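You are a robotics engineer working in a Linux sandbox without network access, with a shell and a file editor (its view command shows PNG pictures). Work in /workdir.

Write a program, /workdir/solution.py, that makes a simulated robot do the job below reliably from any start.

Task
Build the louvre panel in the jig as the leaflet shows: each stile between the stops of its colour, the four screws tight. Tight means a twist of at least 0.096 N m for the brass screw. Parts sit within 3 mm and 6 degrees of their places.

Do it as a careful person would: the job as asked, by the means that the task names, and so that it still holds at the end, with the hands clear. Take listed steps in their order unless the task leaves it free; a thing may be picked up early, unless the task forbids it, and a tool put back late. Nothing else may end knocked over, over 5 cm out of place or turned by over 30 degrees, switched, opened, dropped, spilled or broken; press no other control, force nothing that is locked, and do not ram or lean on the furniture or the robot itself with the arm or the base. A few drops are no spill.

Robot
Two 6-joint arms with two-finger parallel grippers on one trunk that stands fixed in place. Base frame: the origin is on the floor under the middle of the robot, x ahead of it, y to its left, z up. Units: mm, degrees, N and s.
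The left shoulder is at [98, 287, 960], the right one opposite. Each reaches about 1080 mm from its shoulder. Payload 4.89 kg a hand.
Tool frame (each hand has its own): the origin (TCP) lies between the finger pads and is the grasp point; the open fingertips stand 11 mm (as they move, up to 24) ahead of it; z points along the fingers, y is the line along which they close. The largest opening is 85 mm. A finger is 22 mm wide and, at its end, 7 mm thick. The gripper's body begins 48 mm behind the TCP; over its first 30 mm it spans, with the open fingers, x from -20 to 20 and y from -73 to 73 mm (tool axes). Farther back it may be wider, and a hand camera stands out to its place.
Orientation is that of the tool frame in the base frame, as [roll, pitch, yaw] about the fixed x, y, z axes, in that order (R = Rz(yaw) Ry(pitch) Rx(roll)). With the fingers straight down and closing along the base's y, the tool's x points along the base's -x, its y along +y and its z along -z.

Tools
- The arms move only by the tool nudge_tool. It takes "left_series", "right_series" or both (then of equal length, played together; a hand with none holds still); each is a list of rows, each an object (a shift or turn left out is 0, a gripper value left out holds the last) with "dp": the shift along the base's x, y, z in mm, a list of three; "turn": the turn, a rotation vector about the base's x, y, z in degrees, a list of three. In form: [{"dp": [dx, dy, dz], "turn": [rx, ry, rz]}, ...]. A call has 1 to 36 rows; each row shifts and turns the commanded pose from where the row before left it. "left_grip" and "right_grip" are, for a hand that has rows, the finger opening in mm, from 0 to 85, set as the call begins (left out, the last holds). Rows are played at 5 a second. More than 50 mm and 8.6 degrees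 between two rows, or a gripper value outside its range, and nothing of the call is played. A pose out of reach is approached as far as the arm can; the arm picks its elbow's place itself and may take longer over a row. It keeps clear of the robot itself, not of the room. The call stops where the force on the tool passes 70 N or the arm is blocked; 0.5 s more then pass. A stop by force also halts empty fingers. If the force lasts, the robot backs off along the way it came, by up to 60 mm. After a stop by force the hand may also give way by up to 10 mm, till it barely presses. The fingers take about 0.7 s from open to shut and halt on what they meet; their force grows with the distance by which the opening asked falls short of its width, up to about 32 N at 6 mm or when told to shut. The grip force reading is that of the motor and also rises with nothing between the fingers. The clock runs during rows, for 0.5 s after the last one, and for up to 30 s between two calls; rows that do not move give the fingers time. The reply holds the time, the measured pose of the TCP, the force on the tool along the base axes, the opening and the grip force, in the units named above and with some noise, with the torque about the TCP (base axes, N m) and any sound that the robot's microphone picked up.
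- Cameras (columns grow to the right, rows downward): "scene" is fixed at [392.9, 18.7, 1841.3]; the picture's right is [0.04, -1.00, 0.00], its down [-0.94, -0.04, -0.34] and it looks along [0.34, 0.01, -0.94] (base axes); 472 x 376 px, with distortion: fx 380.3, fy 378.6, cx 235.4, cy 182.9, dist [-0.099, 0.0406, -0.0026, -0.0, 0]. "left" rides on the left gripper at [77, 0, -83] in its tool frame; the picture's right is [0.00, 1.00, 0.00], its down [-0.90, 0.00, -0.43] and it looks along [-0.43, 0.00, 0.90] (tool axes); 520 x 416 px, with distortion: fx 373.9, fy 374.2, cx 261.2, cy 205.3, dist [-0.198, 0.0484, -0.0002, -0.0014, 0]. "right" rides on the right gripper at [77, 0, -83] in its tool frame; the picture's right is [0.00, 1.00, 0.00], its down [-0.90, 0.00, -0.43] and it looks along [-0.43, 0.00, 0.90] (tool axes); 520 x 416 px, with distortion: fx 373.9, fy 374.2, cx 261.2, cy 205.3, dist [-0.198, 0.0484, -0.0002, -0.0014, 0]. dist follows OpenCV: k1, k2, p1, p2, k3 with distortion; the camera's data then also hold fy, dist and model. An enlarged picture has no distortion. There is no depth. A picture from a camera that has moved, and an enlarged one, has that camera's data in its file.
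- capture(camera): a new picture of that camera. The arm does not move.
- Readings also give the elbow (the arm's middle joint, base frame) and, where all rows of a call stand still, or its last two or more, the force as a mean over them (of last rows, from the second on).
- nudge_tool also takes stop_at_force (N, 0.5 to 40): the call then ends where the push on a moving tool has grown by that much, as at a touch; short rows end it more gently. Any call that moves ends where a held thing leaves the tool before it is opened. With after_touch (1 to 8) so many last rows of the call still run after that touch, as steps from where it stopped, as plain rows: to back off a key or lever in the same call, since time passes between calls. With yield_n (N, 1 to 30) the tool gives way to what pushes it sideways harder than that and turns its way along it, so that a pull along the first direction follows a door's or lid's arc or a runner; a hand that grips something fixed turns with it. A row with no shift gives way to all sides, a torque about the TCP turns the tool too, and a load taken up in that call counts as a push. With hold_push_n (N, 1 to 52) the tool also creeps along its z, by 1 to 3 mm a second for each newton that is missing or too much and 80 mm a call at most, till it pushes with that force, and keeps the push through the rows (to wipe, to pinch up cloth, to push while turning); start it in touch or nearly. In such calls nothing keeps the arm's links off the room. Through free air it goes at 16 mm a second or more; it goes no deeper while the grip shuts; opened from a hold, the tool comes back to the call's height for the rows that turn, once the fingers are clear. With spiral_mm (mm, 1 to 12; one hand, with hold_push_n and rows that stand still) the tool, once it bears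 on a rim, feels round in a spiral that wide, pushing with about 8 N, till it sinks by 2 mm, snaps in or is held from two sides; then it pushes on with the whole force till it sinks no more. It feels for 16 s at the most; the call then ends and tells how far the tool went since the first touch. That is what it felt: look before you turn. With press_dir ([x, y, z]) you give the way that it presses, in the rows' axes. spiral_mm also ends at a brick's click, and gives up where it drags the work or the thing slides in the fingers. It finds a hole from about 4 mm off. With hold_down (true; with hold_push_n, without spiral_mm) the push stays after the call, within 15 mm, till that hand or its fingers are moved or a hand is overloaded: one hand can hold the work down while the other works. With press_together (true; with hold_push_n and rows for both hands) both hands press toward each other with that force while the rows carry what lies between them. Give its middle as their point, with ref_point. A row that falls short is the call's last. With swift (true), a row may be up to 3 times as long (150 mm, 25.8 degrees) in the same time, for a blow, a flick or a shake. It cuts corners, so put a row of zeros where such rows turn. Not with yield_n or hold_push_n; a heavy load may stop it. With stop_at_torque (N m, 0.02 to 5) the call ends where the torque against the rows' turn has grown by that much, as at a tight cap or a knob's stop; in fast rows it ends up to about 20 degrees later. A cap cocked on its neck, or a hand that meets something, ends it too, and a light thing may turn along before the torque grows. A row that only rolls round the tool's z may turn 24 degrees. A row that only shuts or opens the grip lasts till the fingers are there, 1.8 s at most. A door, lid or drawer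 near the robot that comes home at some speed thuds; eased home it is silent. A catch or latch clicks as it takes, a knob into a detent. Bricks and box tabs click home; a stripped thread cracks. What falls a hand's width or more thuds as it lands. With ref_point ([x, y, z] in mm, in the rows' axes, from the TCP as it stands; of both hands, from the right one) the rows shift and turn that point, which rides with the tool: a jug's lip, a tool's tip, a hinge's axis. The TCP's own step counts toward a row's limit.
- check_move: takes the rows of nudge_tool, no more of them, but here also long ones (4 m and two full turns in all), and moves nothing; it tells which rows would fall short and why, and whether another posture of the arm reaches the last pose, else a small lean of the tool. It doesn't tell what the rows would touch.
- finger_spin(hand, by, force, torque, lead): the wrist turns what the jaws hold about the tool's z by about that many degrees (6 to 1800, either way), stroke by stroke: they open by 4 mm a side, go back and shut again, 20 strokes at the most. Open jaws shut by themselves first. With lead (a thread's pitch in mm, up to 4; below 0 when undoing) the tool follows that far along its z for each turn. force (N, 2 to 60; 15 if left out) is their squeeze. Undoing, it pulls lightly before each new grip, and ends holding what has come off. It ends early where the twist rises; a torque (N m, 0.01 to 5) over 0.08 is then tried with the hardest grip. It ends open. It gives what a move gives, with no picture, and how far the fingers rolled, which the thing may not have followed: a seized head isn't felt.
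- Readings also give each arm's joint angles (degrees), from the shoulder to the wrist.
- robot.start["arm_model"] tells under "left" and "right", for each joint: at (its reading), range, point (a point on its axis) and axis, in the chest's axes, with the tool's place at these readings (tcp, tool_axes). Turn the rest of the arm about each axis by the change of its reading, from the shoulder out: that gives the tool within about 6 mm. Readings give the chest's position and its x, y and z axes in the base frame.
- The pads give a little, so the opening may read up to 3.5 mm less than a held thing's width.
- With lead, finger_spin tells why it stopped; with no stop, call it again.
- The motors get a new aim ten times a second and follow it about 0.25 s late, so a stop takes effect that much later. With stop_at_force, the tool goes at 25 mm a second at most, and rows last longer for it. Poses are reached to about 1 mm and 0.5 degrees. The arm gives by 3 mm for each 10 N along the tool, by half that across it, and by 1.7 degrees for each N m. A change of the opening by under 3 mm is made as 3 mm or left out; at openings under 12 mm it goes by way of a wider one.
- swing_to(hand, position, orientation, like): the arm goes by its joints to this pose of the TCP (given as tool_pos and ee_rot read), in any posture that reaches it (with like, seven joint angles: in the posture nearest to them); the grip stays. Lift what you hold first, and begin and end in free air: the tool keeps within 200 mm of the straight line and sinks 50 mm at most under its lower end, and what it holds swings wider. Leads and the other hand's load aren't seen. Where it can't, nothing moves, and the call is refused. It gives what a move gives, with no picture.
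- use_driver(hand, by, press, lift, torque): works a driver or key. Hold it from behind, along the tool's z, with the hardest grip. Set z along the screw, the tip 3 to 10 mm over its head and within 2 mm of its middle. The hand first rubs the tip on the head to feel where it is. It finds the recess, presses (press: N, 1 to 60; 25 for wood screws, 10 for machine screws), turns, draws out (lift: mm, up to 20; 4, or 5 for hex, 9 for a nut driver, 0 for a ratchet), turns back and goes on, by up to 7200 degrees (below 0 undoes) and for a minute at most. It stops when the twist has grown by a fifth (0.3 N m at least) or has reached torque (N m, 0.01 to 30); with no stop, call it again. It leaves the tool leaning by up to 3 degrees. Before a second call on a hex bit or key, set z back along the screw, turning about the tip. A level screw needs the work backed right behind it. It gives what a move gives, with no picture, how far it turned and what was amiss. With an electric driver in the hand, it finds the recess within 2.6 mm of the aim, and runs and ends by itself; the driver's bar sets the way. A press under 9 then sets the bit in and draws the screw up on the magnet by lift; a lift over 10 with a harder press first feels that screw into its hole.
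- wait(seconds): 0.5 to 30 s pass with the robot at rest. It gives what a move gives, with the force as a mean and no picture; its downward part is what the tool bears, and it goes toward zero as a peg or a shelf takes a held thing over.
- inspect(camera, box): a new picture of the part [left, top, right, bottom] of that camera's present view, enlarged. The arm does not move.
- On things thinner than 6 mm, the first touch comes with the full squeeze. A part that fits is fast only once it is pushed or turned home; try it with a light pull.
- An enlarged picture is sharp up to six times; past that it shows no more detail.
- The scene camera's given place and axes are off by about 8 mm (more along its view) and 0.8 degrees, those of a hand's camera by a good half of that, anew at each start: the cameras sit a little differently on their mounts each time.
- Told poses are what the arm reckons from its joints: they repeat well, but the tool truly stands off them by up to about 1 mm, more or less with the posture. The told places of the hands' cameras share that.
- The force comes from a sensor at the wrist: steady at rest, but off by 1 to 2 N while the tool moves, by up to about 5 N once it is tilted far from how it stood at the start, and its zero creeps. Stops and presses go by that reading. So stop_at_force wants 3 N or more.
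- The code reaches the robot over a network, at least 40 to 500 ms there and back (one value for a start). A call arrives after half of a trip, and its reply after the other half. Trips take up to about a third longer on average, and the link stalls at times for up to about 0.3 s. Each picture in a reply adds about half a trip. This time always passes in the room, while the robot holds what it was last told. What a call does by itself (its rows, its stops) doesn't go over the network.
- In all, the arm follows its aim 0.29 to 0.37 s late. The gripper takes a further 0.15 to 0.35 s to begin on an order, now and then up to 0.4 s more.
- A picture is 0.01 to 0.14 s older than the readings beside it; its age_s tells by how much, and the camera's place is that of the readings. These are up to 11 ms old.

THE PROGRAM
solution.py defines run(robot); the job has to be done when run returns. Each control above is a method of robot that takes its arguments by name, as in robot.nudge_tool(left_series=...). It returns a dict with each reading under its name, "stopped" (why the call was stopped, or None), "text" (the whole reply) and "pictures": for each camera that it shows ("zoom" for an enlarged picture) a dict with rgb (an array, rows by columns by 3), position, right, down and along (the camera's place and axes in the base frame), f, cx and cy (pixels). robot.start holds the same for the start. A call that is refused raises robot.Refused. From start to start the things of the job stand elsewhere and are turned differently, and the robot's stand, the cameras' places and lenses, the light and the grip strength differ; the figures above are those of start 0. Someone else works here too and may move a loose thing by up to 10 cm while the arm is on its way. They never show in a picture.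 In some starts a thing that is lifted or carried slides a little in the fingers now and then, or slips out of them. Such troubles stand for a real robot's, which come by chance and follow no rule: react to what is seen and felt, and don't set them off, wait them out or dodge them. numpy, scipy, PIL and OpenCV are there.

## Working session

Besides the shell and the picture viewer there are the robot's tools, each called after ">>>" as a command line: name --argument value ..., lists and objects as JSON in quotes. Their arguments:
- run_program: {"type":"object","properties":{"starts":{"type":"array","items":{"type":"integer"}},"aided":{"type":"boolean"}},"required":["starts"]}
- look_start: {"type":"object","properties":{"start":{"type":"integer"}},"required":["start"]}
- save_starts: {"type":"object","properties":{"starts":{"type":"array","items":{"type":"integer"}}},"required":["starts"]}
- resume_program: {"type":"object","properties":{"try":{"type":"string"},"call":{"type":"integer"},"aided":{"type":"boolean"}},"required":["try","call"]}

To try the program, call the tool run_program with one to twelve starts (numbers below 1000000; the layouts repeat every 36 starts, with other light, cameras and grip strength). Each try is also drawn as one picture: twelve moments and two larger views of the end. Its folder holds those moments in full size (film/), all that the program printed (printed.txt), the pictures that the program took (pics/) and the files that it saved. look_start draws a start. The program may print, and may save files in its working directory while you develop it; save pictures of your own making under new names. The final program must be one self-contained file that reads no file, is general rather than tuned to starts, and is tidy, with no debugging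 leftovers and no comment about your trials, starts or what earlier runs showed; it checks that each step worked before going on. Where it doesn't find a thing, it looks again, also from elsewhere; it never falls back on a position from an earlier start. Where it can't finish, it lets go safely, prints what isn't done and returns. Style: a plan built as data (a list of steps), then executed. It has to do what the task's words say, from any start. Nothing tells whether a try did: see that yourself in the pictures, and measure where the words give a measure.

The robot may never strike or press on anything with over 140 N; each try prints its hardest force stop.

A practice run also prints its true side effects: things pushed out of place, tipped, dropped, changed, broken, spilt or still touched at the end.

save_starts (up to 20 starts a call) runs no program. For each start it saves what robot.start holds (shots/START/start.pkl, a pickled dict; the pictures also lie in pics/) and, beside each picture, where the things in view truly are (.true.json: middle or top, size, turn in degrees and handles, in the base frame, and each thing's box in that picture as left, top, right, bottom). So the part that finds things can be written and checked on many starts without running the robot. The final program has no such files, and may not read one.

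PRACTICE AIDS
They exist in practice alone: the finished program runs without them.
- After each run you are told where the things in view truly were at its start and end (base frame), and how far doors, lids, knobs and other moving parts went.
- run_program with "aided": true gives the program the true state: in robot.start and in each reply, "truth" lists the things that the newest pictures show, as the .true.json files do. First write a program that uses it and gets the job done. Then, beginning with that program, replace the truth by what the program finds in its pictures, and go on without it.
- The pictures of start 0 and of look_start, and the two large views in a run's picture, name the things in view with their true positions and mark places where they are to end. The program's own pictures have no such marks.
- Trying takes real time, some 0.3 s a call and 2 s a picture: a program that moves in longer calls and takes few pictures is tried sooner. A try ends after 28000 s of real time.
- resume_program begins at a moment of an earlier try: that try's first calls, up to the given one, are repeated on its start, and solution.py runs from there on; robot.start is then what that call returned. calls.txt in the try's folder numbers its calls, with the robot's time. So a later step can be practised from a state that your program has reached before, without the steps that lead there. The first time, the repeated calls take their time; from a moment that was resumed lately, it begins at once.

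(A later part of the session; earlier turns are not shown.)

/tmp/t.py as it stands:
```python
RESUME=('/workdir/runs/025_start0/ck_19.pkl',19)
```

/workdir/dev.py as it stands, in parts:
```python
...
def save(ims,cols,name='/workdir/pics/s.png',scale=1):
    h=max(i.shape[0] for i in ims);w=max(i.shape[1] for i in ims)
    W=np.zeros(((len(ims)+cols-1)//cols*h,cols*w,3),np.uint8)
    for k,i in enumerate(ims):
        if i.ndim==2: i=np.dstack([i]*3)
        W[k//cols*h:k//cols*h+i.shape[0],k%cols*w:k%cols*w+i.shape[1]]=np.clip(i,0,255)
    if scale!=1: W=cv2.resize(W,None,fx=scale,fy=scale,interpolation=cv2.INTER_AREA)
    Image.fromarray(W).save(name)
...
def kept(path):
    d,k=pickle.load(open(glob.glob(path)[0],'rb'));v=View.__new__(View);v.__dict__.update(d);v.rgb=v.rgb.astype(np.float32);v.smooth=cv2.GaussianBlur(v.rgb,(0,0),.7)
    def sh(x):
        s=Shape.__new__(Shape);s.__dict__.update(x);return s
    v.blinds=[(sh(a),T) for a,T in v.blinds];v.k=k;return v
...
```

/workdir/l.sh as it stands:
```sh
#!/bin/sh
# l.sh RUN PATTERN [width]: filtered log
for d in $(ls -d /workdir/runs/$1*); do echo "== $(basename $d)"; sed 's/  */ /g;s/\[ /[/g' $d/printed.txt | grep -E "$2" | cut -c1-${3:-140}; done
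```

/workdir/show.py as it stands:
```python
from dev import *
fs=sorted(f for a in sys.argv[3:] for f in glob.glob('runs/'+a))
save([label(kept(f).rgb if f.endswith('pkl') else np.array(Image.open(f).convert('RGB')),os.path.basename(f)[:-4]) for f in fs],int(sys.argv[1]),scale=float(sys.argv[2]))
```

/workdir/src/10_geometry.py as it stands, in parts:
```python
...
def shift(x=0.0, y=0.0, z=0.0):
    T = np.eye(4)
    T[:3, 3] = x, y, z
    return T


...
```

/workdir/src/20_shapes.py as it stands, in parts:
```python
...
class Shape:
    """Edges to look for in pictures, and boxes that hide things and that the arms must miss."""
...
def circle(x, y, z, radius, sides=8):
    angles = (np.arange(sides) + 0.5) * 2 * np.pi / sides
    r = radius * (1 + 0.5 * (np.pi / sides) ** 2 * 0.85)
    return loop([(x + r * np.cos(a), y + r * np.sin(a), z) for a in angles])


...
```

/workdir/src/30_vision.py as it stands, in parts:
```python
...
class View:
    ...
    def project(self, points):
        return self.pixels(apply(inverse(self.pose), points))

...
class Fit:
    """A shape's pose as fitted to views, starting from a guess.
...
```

```bash
cd /workdir; ./l.sh 027 'twist|up |down|TROUBLE|tip|drive \[|SUNK|STOP|socket|DONE|refit screw' 150 | head -90; python3 show.py 4 .8 '027*/v*driven*'
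```

```text
== 027_start0
[737 1419] tip 0.68 [-0.06 0.08 -220. ]
[737 1419] refit screw 1 0.57 0.45 <[873. -19.3 799. ] r[-0. -0. -28.4]> [0.08 0.5 -0. -0. 0. 0. ]
[742 1430] drive [-0.63 -0.61 5.15] [0.17 0.49 -0.04] [-0.45 0.87 -5.39 -0.01 0.04 -0.07] 42.00
[743 1434] drive [-0.61 -0.6 5.51] [0.14 0.47 -0.04] [-0.45 0.97 -10.19 -0.01 0.04 -0.07] 42.00
[744 1438] drive [-0.42 -0.61 6.03] [0.07 0.46 0.46] [-0.65 1.07 -12.59 -0.09 -0.01 0.93] 42.00
[744 1438] twist 0.49 [-0.42 -0.61 6.03] [0.07 0.46 0.46] <[872.7 -18.7 995.3] r[-179.9 20.3 122.5]>
[745 1440] twist 0.28 [-1.05 -0.54 6.11] [0.12 0.54 0.25] <[872.8 -18.4 995.3] r[-179.8 20.4 122.9]>
[746 1442] twist 0.20 [-1.05 0.08 6.16] [0.25 0.6 0.17] <[872.9 -18.9 995.3] r[-179.9 20.3 123.2]>
[747 1443] twist 0.15 [-1. -0.45 6.14] [0.12 0.57 0.12] <[873. -18.8 995.3] r[-179.9 20.3 123.5]>
[748 1445] twist 0.04 [-0.5 -0.41 6.02] [0.16 0.46 0.01] <[872.3 -18.8 995.2] r[180. 20.4 124. ]>
[749 1446] up [-0.46 -0.67 3.73] [0.11 0.45 0.02] <[872.6 -18.8 995.3] r[-179.9 20.4 124. ]>
[750 1448] up [-0.46 -0.97 1.71] [0.06 0.47 0.03] <[873. -18.7 995.3] r[-179.8 20.4 124.1]>
[751 1450] up [-0.25 -1.1 -2.17] [0.08 0.45 0.03] <[873.2 -18.7 995.3] r[-179.8 20.3 124.1]>
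[752 1451] up [-0.4 -0.59 -5.04] [0.11 0.43 0.03] <[872.8 -18.8 996.8] r[-179.9 20.3 124.1]>
[753 1453] up [-0.34 -0.29 -5.39] [0.13 0.36 0.04] <[872.4 -18.7 999.1] r[180. 20.2 124. ]>
[754 1454] up [0.83 -0.57 -2.57] [0.06 0.15 -0.03] <[873.5 -19.2 1002.1] r[179.7 20.6 123.8]>
[755 1456] SUNK screw 1 True 788.41
[758 1459] DONE 19 tighten screw 1 tries 0 cpu 0.39
tighten screw 2: the left hand was held up on its way
[759 1461] TROUBLE tighten screw 2 the left hand was held up on its way None None
[763 1465] tip 0.56 [0.1 0.33 -220. ]
[763 1465] refit screw 2 0.00 0.00 <[873.8 120.3 799. ] r[-0. 0. -20.2]> [0.24 0. 0. -0. 0. 0. ]
[769 1477] drive [-0.46 -0.83 5.08] [0.08 0.33 0. ] [-1.16 0.72 -4.14 0.19 0.02 -0.1 ] 42.00
[770 1481] drive [-0.61 -0.89 5.5 ] [0.09 0.39 -0.01] [-0.96 0.62 -8.74 0.15 0.1 -0.14] 42.00
[771 1485] drive [-0.51 -0.9 5.96] [0.06 0.4 0.61] [-0.86 0.82 -12.64 0.06 0.06 0.96] 42.00
[771 1485] twist 0.65 [-0.51 -0.9 5.96] [0.06 0.4 0.61] <[873. 120.8 995.3] r[-179.9 20.4 115.5]>
[772 1487] twist 0.38 [-0.1 -1. 7.44] [0.14 0.38 0.34] <[873.1 121.2 995.3] r[-179.8 20.5 115.9]>
[773 1489] twist 0.30 [-0.67 -0.12 7.42] [0.22 0.47 0.26] <[872.9 120.8 995.3] r[-179.9 20.4 116.4]>
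[774 1490] twist 0.34 [-0.84 -0.19 7.22] [0.2 0.47 0.3 ] <[872.9 120.8 995.3] r[-179.9 20.4 116.5]>
[775 1492] twist 0.18 [-0.67 -0.74 7.02] [0.08 0.51 0.14] <[872.9 121. 995.3] r[-179.9 20.5 117. ]>
[777 1495] up [-0.5 -1.14 3.21] [0.09 0.42 0.12] <[872.8 121.1 995.3] r[-179.9 20.6 117.3]>
[778 1496] up [-0.54 -1.32 1.24] [0.08 0.42 0.12] <[873.3 121.2 995.3] r[-179.7 20.5 117.4]>
[779 1498] up [-0.21 -1.22 -3.93] [0.1 0.38 0.11] <[873.2 121. 995.4] r[-179.8 20.5 117.4]>
[780 1500] up [-0.07 -0.92 -6.11] [0.06 0.42 0.09] <[873.1 120.8 997.3] r[-179.8 20.4 117.4]>
[781 1501] up [-0.04 -0.74 -6.39] [0.05 0.4 0.1 ] <[873.2 120.7 999.5] r[-179.8 20.5 117.4]>
[782 1503] up [-0.08 -0.85 -6.82] [0.06 0.43 0.09] <[873. 120.2 1000.9] r[-179.8 20.4 117.4]>
[783 1504] SUNK screw 2 True 788.37
[786 1507] DONE 20 tighten screw 2 tries 1 cpu 0.63
[789 1512] tip 0.68 [0.15 -0.07 -220. ]
[789 1512] refit screw 3 0.57 0.57 <[683.2 -19.6 799. ] r[0. -0. -35.2]> [-0.1 -0.08 0. 0. -0. -0. ]
[795 1524] drive [-0.05 0.3 4.72] [0.24 0.26 -0.04] [-0.82 0.57 -4.51 0.07 -0.08 -0.18] 42.00
[796 1528] drive [-0.08 0.6 5.4 ] [0.3 0.33 -0.05] [-0.62 0.07 -8.61 0.15 0.02 -0.22] 42.00
[797 1532] drive [-0.3 0.52 5.61] [0.24 0.35 0.14] [-0.92 0.47 -12.61 0.05 0.01 0.08] 42.00
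[798 1536] drive [-0.14 0.51 6.56] [0.26 0.33 0.28] [-0.62 0.17 -12.71 0.15 0.02 0.38] 42.00
[798 1536] twist 0.32 [-0.14 0.51 6.56] [0.26 0.33 0.28] <[682.8 -19.5 995.2] r[180. 20.6 99.9]>
[799 1537] twist 0.40 [0.25 -0.35 5.76] [0.08 0.27 0.36] <[682.9 -19.3 995.2] r[-179.9 20.7 100.5]>
[800 1539] twist 0.31 [-0.42 -0.41 6.43] [0.1 0.44 0.27] <[682.4 -19.2 995.2] r[180. 20.8 100.6]>
[801 1540] twist 0.22 [-0.09 -0.16 6.35] [0.15 0.29 0.18] <[682.9 -19.4 995.2] r[-179.9 20.7 101. ]>
[802 1542] twist 0.08 [-0.24 -0.62 6.55] [0.16 0.42 0.04] <[682.7 -19.2 995.2] r[-179.9 20.8 101.5]>
[804 1545] up [0.76 -0.15 4.57] [0.17 0.23 -0.01] <[682.6 -19.6 995.2] r[180. 20.7 102.1]>
[805 1547] up [1.11 -0.36 1.18] [0.11 0.21 -0.02] <[682.5 -19.4 995.2] r[180. 20.7 102.1]>
[806 1548] up [1.24 -0.34 -3.76] [0.15 0.22 -0.03] <[682.7 -19.6 995.6] r[180. 20.6 102.1]>
[807 1550] up [1.01 -0.03 -4.44] [0.16 0.2 -0.03] <[683. -19.9 998.2] r[180. 20.6 102.1]>
[808 1551] up [0.84 -0.18 -5.02] [0.23 0.2 -0.03] <[683.1 -20.1 999.7] r[-179.9 20.5 102.1]>
[809 1553] up [0.81 -0.67 -2.63] [0.05 0.16 -0.06] <[683.3 -19.9 1003.3] r[-180. 20.8 102. ]>
[810 1554] SUNK screw 3 True 788.29
[813 1557] DONE 21 tighten screw 3 tries 0 cpu 0.87
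[816 1561] tip 0.94 [0.33 -0.45 -220. ]
[816 1561] refit screw 4 0.33 0.33 <[684. 120.4 799. ] r[0. -0. -25.6]> [-0.07 -0.05 0. 0. -0. -0. ]
[821 1572] drive [-0.58 -0.72 5.06] [0.08 0.49 -0.04] [-0.82 0.91 -4. -0.11 0.37 -0.19] 42.00
[822 1576] drive [-0.59 -0.63 5.54] [0.05 0.58 -0.06] [-0.42 1.11 -8.9 -0.14 0.46 -0.13] 42.00
[823 1580] drive [-0.6 -1.04 5.74] [0.02 0.54 0.49] [-0.22 0.81 -12.5 -0.2 0.33 0.91] 42.00
[823 1580] twist 0.53 [-0.6 -1.04 5.74] [0.02 0.54 0.49] <[684.4 121.5 995.4] r[-179.5 21.2 110.1]>
[824 1581] twist 0.20 [-1.07 -0.37 7.6 ] [0.06 0.63 0.16] <[684.8 121.8 995.3] r[-179.4 21.2 110.4]>
[825 1583] twist 0.14 [-0.4 -0.36 7.86] [0.08 0.51 0.1 ] <[684.2 122. 995.3] r[-179.5 21.3 110.8]>
[826 1585] twist 0.09 [-0.91 -0.27 8.02] [0.11 0.52 0.05] <[684.2 121.6 995.3] r[-179.6 21.2 111.1]>
[827 1586] twist 0.03 [-1.09 -0.5 7.84] [0.1 0.59 -0.01] <[684.6 121.6 995.3] r[-179.5 21.2 111.8]>
[828 1588] up [-0.5 -0.7 4.07] [0.07 0.49 -0.01] <[684.1 121.6 995.3] r[-179.6 21.2 111.8]>
[829 1589] up [-0.6 -0.85 -0.85] [0.06 0.55 -0.01] <[684.7 121.5 995.4] r[-179.4 21.2 111.8]>
[830 1591] up [-0.32 -0.59 -4.7 ] [0.06 0.46 0. ] <[684.6 121.1 996.5] r[-179.6 21.2 111.7]>
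[831 1592] up [-0.18 -0.75 -5.13] [0.09 0.34 0.03] <[684.4 120.9 999. ] r[-179.7 21.2 111.7]>
[832 1594] up [-0.01 -0.4 -5.39] [0.09 0.36 -0.01] <[684.2 120.7 1000.3] r[-179.8 21.2 111.7]>
[833 1596] up [0.11 -0.97 -5.58] [0.09 0.13 -0.03] <[684.5 121.8 1004.5] r[179.9 21.4 111.5]>
[834 1597] SUNK screw 4 True 788.51
[837 1600] DONE 22 tighten screw 4 tries 0 cpu 1.08
[840 1606] tip 0.89 [-0.01 -0.06 -220. ]
[840 1606] socket 1.00 [0.4 1.83 -156.64]
[845 1619] down None True [0.9 -0.3 -2.1] [0.06 0.25 0.05] [-0.43 -0.36 0.86 -0.21 -0.04 -0.06]
[848 1624] DONE 23 put the driver back tries 0 cpu 1.19
[850 1628] DONE 24 clear the hands tries 0 cpu 1.21
[850 1628] ALL DONE
```

View /workdir/pics/s.png

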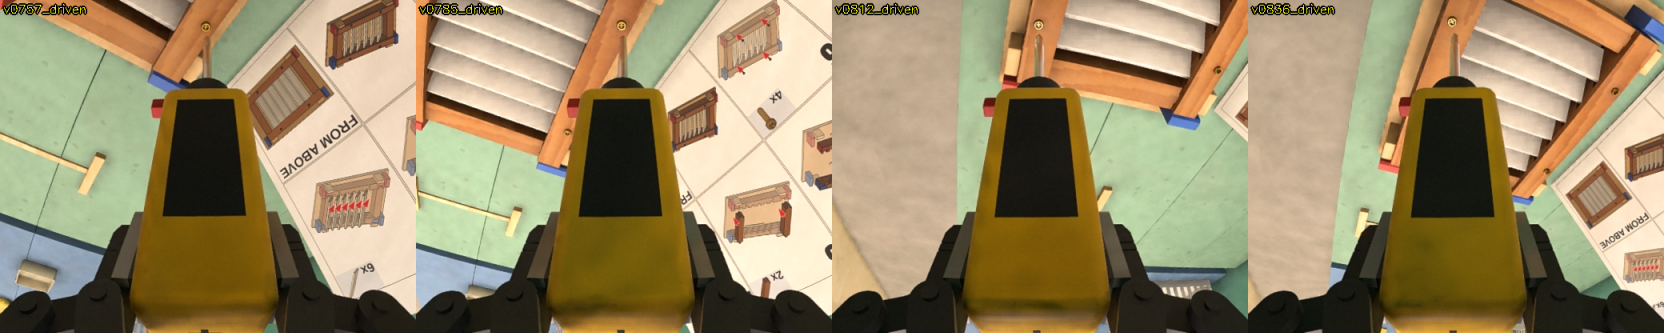

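```bash
cd /workdir && cat > q8.py <<'E'
from dev import *
P={'0737':(872.9,-19.8),'0763':(873.5,120.3),'0789':(683.3,-19.5),'0816':(684.1,120.4)}
ims=[]
for n,p in P.items():
    v=kept('runs/027_start0/v%s*'%n);out=[]
    for rs in((3.4,),(3.7,),(4.0,),(4.3,),(3.9,2.7)):
        H=Shape([e for r in rs for e in circle(0,0,0,r,12)],[[(-4,4),(-4,4),(-1,-.5)]])
        f=Fit(H,shift(*p,811),[v],(1.5,1.5,0,0,0,0));out.append('%s %.2f %s'%(rs,f.share,(f.pose[:2,3]-p).round(1)))
    print(n,' | '.join(out))
    c=v.project(np.array([*p,811.])).round().astype(int);ims.append(cv2.resize(v.rgb[max(c[1]-20,0):c[1]+25,c[0]-22:c[0]+23],None,fx=7,fy=7,interpolation=cv2.INTER_CUBIC))
Z=kept('runs/019_start0/v0270*')
for rs in((2.7,),(3,),(3.4,),(3.7,),(4.0,),(4.3,)):
    H=Shape([e for r in rs for e in circle(0,0,0,r,16)],[[(-4,4),(-4,4),(-1,-.5)]])
    f=Fit(H,shift(873.2,-20.1,811),[Z],(1.5,1.5,0,0,0,0));print(rs,round(f.share,2),f.pose[:2,3])
save(ims,4)
E
python3 q8.py
```

```text
0737 (3.4,) 0.92 [-0.9  0.5] | (3.7,) 0.83 [-0.5  0.5] | (4.0,) 0.90 [-0.2  0.4] | (4.3,) 0.89 [-0.   0.3] | (3.9, 2.7) 0.80 [-0.2  0.4]
0763 (3.4,) 0.89 [-0.   0.3] | (3.7,) 1.00 [-0.3  0. ] | (4.0,) 0.95 [-0.4 -0.3] | (4.3,) 0.98 [-0.1 -0.5] | (3.9, 2.7) 0.73 [-0.4 -0.2]
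0789 (3.4,) 0.90 [-0.2  0.5] | (3.7,) 1.00 [-0.9  0.5] | (4.0,) 1.00 [-0.9  0.2] | (4.3,) 0.88 [-0.6  0.1] | (3.9, 2.7) 0.82 [-1.   0.4]
0816 (3.4,) 0.81 [-0.4 -0.1] | (3.7,) 1.00 [-1.  -0.1] | (4.0,) 1.00 [-1.1 -0.4] | (4.3,) 0.85 [-0.6 -0.2] | (3.9, 2.7) 0.86 [-1.2 -0.4]
(2.7,) 0.69 [872.58 -19.67]
(3,) 0.56 [872.59 -19.4 ]
(3.4,) 0.74 [873.14 -19.21]
(3.7,) 0.94 [872.5  -19.55]
(4.0,) 0.62 [872.56 -19.18]
(4.3,) 0.61 [871.77 -19.47]
```

View /workdir/pics/s.png

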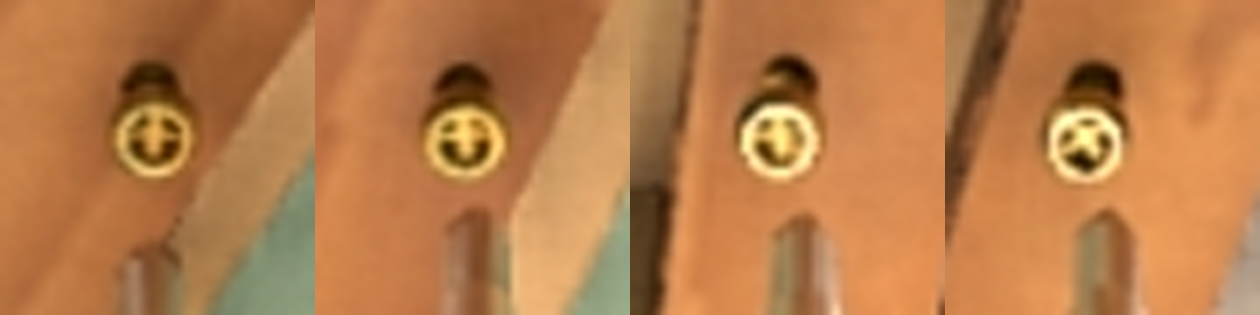

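```bash
cd /workdir && wc -l src/* && cat r.sh mk.sh l.sh p.sh
```

```text
   15 src/00_head.py
   79 src/10_geometry.py
  215 src/20_shapes.py
  229 src/30_vision.py
  176 src/35_finding.py
   95 src/40_arms.py
  240 src/45_hand.py
  122 src/50_shop.py
  239 src/55_woodwork.py
  117 src/60_slats.py
  163 src/70_screws.py
   97 src/80_driver.py
   55 src/90_plan.py
 1842 total
#!/bin/sh
# r.sh RUN STEP [extra python]: dev build that resumes RUN before plan step STEP; prints the call number. r.sh - : full dev build
cd /workdir
if [ "$1" = "-" ]; then echo "$2" > /tmp/t.py; else
f=$(ls /workdir/runs/$1*/ck_$(printf %02d $2).pkl | tail -1)
printf "RESUME=('$f',$2)\n$3\n" > /tmp/t.py
python3 -c "import pickle;print('$f',pickle.load(open('$f','rb'))['calls'])"; fi
./mk.sh /tmp/t.py
#!/bin/sh
# usage: mk.sh [dev files]; with no argument builds the final program (lines ending in "# dev" dropped)
cd /workdir
if [ $# -eq 0 ]; then cat src/*.py | grep -v '# dev$' > solution.py; else cat src/*.py devlib.py "$@" > solution.py; fi
python3 -c "import ast;ast.parse(open('/workdir/solution.py').read())"
#!/bin/sh
# l.sh RUN PATTERN [width]: filtered log
for d in $(ls -d /workdir/runs/$1*); do echo "== $(basename $d)"; sed 's/  */ /g;s/\[ /[/g' $d/printed.txt | grep -E "$2" | cut -c1-${3:-140}; done
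#!/bin/sh
# print the latest (or given) run's log
d=$(ls -d /workdir/runs/${1:-}* | tail -1); sed 's/  */ /g' $d/printed.txt | cut -c1-${W:-220} | grep -v '^ *$' | tail -${2:-60}
```

```bash
cd /workdir && cat src/00_head* src/10_geometry* src/20_shapes*
```

```text
"""Builds the louvre panel in its jig: stiles, rails, slats, cover beads, then the four screws."""
import functools
import itertools

import cv2
import numpy as np
from scipy.ndimage import gaussian_filter1d
from scipy.optimize import least_squares, linear_sum_assignment
from scipy.spatial.transform import Rotation

BENCH = 740.0  # height of the bench top
PLATE = BENCH + 12  # height of the jig's plate
BIT = 220.0  # from the electric driver's top to its tip
HOLDER = 42.0  # from the middle of the tool block to either driver
HOLE_X, HOLE_Y = 70.0, -5.0  # where a stile or a bead has its screw holes


# ---------------------------------------------------------------- geometry
# A pose is a 4 x 4 matrix. Lengths are in mm, angles in degrees.

def shift(x=0.0, y=0.0, z=0.0):
    T = np.eye(4)
    T[:3, 3] = x, y, z
    return T


def turn(x=0.0, y=0.0, z=0.0):
    """The pose that turns by the rotation vector (x, y, z)."""
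    T = np.eye(4)
    T[:3, :3] = cv2.Rodrigues(np.radians([x, y, z], dtype=float))[0]
    return T


def nudged(T, d):
    """T, shifted by d[:3] and turned by d[3:] in its own axes."""
    return T @ shift(*d[:3]) @ turn(*d[3:])


def inverse(T):
    out = np.eye(4)
    out[:3, :3] = T[:3, :3].T
    out[:3, 3] = -T[:3, :3].T @ T[:3, 3]
    return out


def apply(T, points):
    return np.asarray(points, float) @ T[:3, :3].T + T[:3, 3]


def difference(A, B):
    """The shift and the turn, both in the base's axes, that take pose A to pose B."""
    return B[:3, 3] - A[:3, 3], Rotation.from_matrix(B[:3, :3] @ A[:3, :3].T).as_rotvec(degrees=True)


def distance(A, B):
    """How far apart two poses are, as (mm, degrees)."""
    return tuple(np.linalg.norm(part) for part in difference(A, B))


def moved(T, dp=(0, 0, 0), dr=(0, 0, 0)):
    """T, shifted by dp and turned on the spot by dr, in the base's axes."""
    out = turn(*dr) @ T
    out[:3, 3] = T[:3, 3] + dp
    return out


def above(T, height):
    return shift(z=height) @ T


def between(A, B, step, angle):
    """Evenly spaced poses from A (left out) to B."""
    dp, dr = difference(A, B)
    n = int(max(1, np.ceil(np.linalg.norm(dp) / step), np.ceil(np.linalg.norm(dr) / angle)))
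    return [moved(A, dp * k / n, dr * k / n) for k in range(1, n + 1)]


def flat(x, y, z, yaw):
    return shift(x, y, z) @ turn(z=yaw)


def yaw_of(T):
    return np.degrees(np.arctan2(T[1, 0], T[0, 0]))


def tilt_of(T):
    return np.degrees(np.arccos(np.clip(T[2, 2], -1, 1)))


def unit(v):
    return np.asarray(v, float) / np.linalg.norm(v)


FINGERS_DOWN = turn(y=180)


# ---------------------------------------------------------------- shapes
# Each long part has its length along its own x, and its middle at its origin.

class Shape:
    """Edges to look for in pictures, and boxes that hide things and that the arms must miss."""

    def __init__(self, edges, boxes, piece=9.0):
        self.edges = np.array(edges, float).reshape(-1, 2, 3)
        boxes = np.array(boxes, float).reshape(-1, 3, 2)
        self.low, self.high = boxes.min(2), boxes.max(2)
        self.size = self.high.max(0, initial=0) - self.low.min(0, initial=0)
        mids, halves = [], []
        owners = []  # dev
        for a, b in self.edges:
            length = np.linalg.norm(b - a)
            trim = min(1.5, 0.2 * length) / length
            n = max(1, round(length / piece))
            for k in range(n):
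                mids.append(a + (b - a) * (trim + (1 - 2 * trim) * (k + 0.5) / n))
                halves.append((b - a) * (1 - 2 * trim) * 0.5 / n)
                owners.append(owners[-1] + (k == 0) if owners else 0)  # dev
        self.mids, self.halves = np.reshape(mids, (-1, 3)), np.reshape(halves, (-1, 3))
        self.owners = np.array(owners, int)  # dev

    def pieces(self, eye):
        """The middles and half lengths of the edge pieces that an eye at this point sees."""
        seen = ~self.blocks(eye, self.mids, -0.15)
        return self.mids[seen], self.halves[seen]

    def blocks(self, eye, points, swell):
        """Which points lie behind the boxes, swollen by so many mm."""
        way = points - eye
        way = np.where(np.abs(way) < 1e-6, 1e-6, way)[:, None]
        a, b = (self.low - swell - eye) / way, (self.high + swell - eye) / way
        enter, leave = np.minimum(a, b).max(2), np.maximum(a, b).min(2)
        return np.any((enter < leave) & (enter < 1) & (leave > 0), 1)

    def skin(self):
        """Points along the boxes' long edges, to stand for the shape while it is carried."""
        points = []
        for low, high in zip(self.low, self.high):
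            counts = np.where(high - low == (high - low).max(), (high - low) // 12 + 2, 2).astype(int)
            points += itertools.product(*map(np.linspace, low, high, counts))
        return np.array(points)


class Turned(Shape):
    """A round thing along z, given by the (radius, z) corners of its profile. Its edges are its outline."""

    def __init__(self, profile, piece):
        self.profile, self.piece = np.array(profile, float), piece
        spans = [(max(a[0], b[0]), a[1], b[1]) for a, b in zip(profile, profile[1:]) if b[1] - a[1] > 0.1]
        super().__init__([], [[(-r, r), (-r, r), (low, high)] for r, low, high in spans])

    def pieces(self, eye):
        edges, (radii, zs) = [], self.profile.T
        for r, z in self.profile:
            edges += circle(0, 0, z, r, max(12, round(6.3 * r / self.piece)))
        for (r, low), (s, high) in zip(self.profile, self.profile[1:]):
            touch = (r + (s - r) / (high - low) * (eye[2] - low)) / max(np.hypot(*eye[:2]), 1e-6)
            for a in np.arctan2(eye[1], eye[0]) + np.array([-1, 1]) * np.arccos(np.clip(touch, -1, 1)):
                edges += [((r * np.cos(a), r * np.sin(a), low), (s * np.cos(a), s * np.sin(a), high))] * int(abs(touch) < 1)
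        cut = Shape(edges, [], self.piece)
        ways = (cut.mids - eye) / np.linalg.norm(cut.mids - eye, axis=1, keepdims=True)
        spots = cut.mids[:, None] + ways[:, None] * np.linspace(-1, 1, 161)[:, None] * np.ptp(zs)
        depth = np.interp(spots[..., 2], zs, radii, 0, 0) - np.hypot(spots[..., 0], spots[..., 1])
        depth = np.minimum(depth, np.minimum(spots[..., 2] - zs[0], zs[-1] - spots[..., 2]))
        outer = depth.max(1) < 0.1
        return cut.mids[outer], cut.halves[outer]


def loop(points):
    return [(points[k - 1], points[k]) for k in range(len(points))]


def rectangle(xs, ys, z):
    return loop([(xs[0], ys[0], z), (xs[1], ys[0], z), (xs[1], ys[1], z), (xs[0], ys[1], z)])


def circle(x, y, z, radius, sides=8):
    angles = (np.arange(sides) + 0.5) * 2 * np.pi / sides
    r = radius * (1 + 0.5 * (np.pi / sides) ** 2 * 0.85)
    return loop([(x + r * np.cos(a), y + r * np.sin(a), z) for a in angles])


def box_edges(xs, ys, zs):
    uprights = [((x, y, zs[0]), (x, y, zs[1])) for x in xs for y in ys]
    return rectangle(xs, ys, zs[0]) + rectangle(xs, ys, zs[1]) + uprights


def around(*sizes):
    return [(-s / 2, s / 2) for s in sizes]


def stile_shape(side):
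    """The teeth face +y. The grooves run down toward -x if side is 1, toward +x if it is -1."""
    edges = rectangle((-135, 135), (-15, 15), -18)
    edges += [((-135, -15, 18), (135, -15, 18))]
    for s in (-1, 1):
        edges += [((135 * s, -15, 18), (135 * s, 15, 18))]
        edges += [((135 * s, y, -18), (135 * s, y, 18)) for y in (-15, 15)]
        edges += rectangle((105 * s, 133 * s), (-14, 3), 18) + circle(HOLE_X * s, HOLE_Y, 18, 2.65)
        edges += [((x * s, 5, 16.7), (x * s, 15, 16.7)) for x in (113.8, 126.2)]
        edges += [((x * s, 15, -14), (x * s, 15, 16.7)) for x in (113.8, 126.2)]
        edges += [((113.8 * s, 5, 18), (126.2 * s, 5, 18))]
    mouths = np.arange(-64, 97, 32.0)
    for x in mouths:
        edges += [(((x - 6.5) * side, 5, 17), ((x - 6.5) * side, 15, 17)),
                  (((x - 6) * side, 5, 18), ((x + 2) * side, 5, 18)),
                  (((x - 7) * side, 15, 17), ((x - 30) * side, 15, -6))]
    for a, b in zip([-112.5, *(mouths + 6)], [*(mouths - 7.5), 112.5]):
        edges += [((a * side, 15, 18), (b * side, 15, 18))]
    return Shape(edges, [around(270, 30, 36)])


def rail_shape():
    body = around(149, 30, 36)
    edges = [((-74.5, y, z), (74.5, y, z)) for y in (-15, 15) for z in (-18, 18)]
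    boxes = [body]
    for s in (-1, 1):
        x, end = 74.5 * s, 84.5 * s
        boxes.append([(x, end), (-5.8, 5.8), (-14, 18)])
        edges += [((end, -5.8, z), (end, 5.8, z)) for z in (-14, 18)]
        for t in (-1, 1):
            edges += [((x, 5.8 * t, 18), (x, 15 * t, 18)), ((x, 5.8 * t, 18), (end, 5.8 * t, 18)),
                      ((x, 15 * t, -18), (x, 15 * t, 18)), ((end, 5.8 * t, -14), (end, 5.8 * t, 18))]
    return Shape(edges, boxes)


def bead_shape():
    body = around(270, 30, 8)
    edges = box_edges(*body)[:8] + circle(-HOLE_X, HOLE_Y, 4, 3) + circle(HOLE_X, HOLE_Y, 4, 3)
    return Shape(edges, [body])


def slat_shape():
    """Standing on edge, with its thickness along y."""
    body = around(169, 7, 38)
    return Shape(box_edges(*body), [body], piece=7.0)


def jig_shape():
    """The origin is the middle of the plate's top; the red stops are on the -x side."""
    plate = [(-124.4, 124.4), (-164.3, 164.3), (-12, 0)]
    edges, boxes = rectangle(plate[0], plate[1], 0), [plate]
    for s, t in itertools.product((-1, 1), repeat=2):
        xs, (inner, bevel, outer) = (78 * s, 118.7 * s), (136.7 * t, 140.6 * t, 152.6 * t)
        edges += [((xs[0], y, z), (xs[1], y, z))
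                  for y, z in ((outer, 42), (bevel, 42), (inner, 40.5), (inner, 0), (outer, 0))]
        for x in xs:
            edges += [((x, bevel, 42), (x, outer, 42)), ((x, inner, 0), (x, outer, 0)),
                      ((x, inner, 0), (x, inner, 40.5)), ((x, outer, 0), (x, outer, 42))]
        block = [(105.5 * s, 118.5 * s), (100.2 * t, 129.3 * t), (0, 41)]
        edges += rectangle(block[0], block[1], 41)
        boxes += [[xs, (inner, outer), (0, 42)], block]
    return Shape(edges, boxes)


def comb_shape():
    """The origin is on the bench; the slats stand across it, 32 mm apart."""
    racks = [[(-100, 100), (47.4 * s, 62.6 * s), (0, 22)] for s in (-1, 1)]
    return Shape([edge for rack in racks for edge in rectangle(*rack[:2], 22)], [[(-92, 92), (-50, 50), (0, 4)], *racks])


def block(xs, ys, zs):
    return Shape([], [[xs, ys, zs]])


def plain_block(length, width, height):
    body = [*around(length, width), (0, height)]
    return Shape(box_edges(*body), [body])


def driver_shape():
    """The electric driver, upright, with the middle of the cross on its top at the origin."""
    edges = []
    for s in (-1, 1):
        edges += loop([(21 * s, -13, -94), (21 * s, 13, -94), (21 * s, 13, -30), (21 * s, -13, -30)])
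        for swap in (slice(None), slice(None, None, -1)):
            strokes = [((1.1 * s, t * 1.1), (1.1 * s, t * 5)) for t in (-1, 1)] + [((5 * s, -1.1), (5 * s, 1.1))]
            edges += [((*a[swap], 0), (*b[swap], 0)) for a, b in strokes]
    boxes = [[(-21, 21), (-21, 21), (-118, 0)], [(-13, 13), (-34, 34), (-146, -118)], [(-3, 3), (-3, 3), (-BIT, -146)]]
    return Shape(edges, boxes, piece=6.0)


def fingertip(gap):
    """How far the fingertips stand ahead of the TCP at this opening."""
    return np.sqrt(57.15 ** 2 - (gap / 2 - 6.1) ** 2) - 32.75


def gripper_shape(gap):
    """The pads' outline and the boxes of fingers and links, in the tool frame."""
    tip, half = fingertip(gap), gap / 2
    edges, boxes = [], []
    for s in (-1, 1):
        inner, outer = (half + 0.15) * s, (half + 6.7) * s
        edges += [((-11, inner, tip - 34), (-11, inner, tip - 5)), ((11, outer, tip - 12), (11, outer, tip - 4)),
                  ((10, inner, tip - 3.3), (10, outer, tip - 3.3))]
        boxes += [[(-10.9, 10.9), (inner, outer), (tip - 38, tip - 4.5)],
                  [(-7, 7), (inner, outer), (tip - 38, tip)],
                  [(-7, 7), (inner, (half + 14) * s), (tip - 45, tip - 9)],
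                  [(-20, 20), ((half + 1) * s, (half + 17) * s), (tip - 70, tip - 36)],
                  [(-15, 15), (inner, (half + 38) * s), (tip - 70, tip - 38)]]
    return Shape(edges, boxes, piece=4.0)


STILE = {"red": stile_shape(1), "blue": stile_shape(-1)}
RAIL, BEAD, SLAT, JIG = rail_shape(), bead_shape(), slat_shape(), jig_shape()
COMB, DRIVER, SCREW_BLOCK, TOOL_BLOCK = comb_shape(), driver_shape(), plain_block(190, 32, 15), plain_block(190, 70, 70)
SCREW = Turned([(1.8, -12), (2.4, -11), (2.4, 8.1), (4.65, 8.15), (4.65, 10.7), (3.7, 12)], 2.5)
TIP = Turned([(0.7, 0), (2.9, 6), (3, 60)], 4.0)  # the driver's bit
HOLE, SOCKET = (Shape(circle(0, 0, 0, r, 12), [[(-r, r), (-r, r), (-1, -0.5)]]) for r in (3, 5.2))  # in a bead, in the tool block
```

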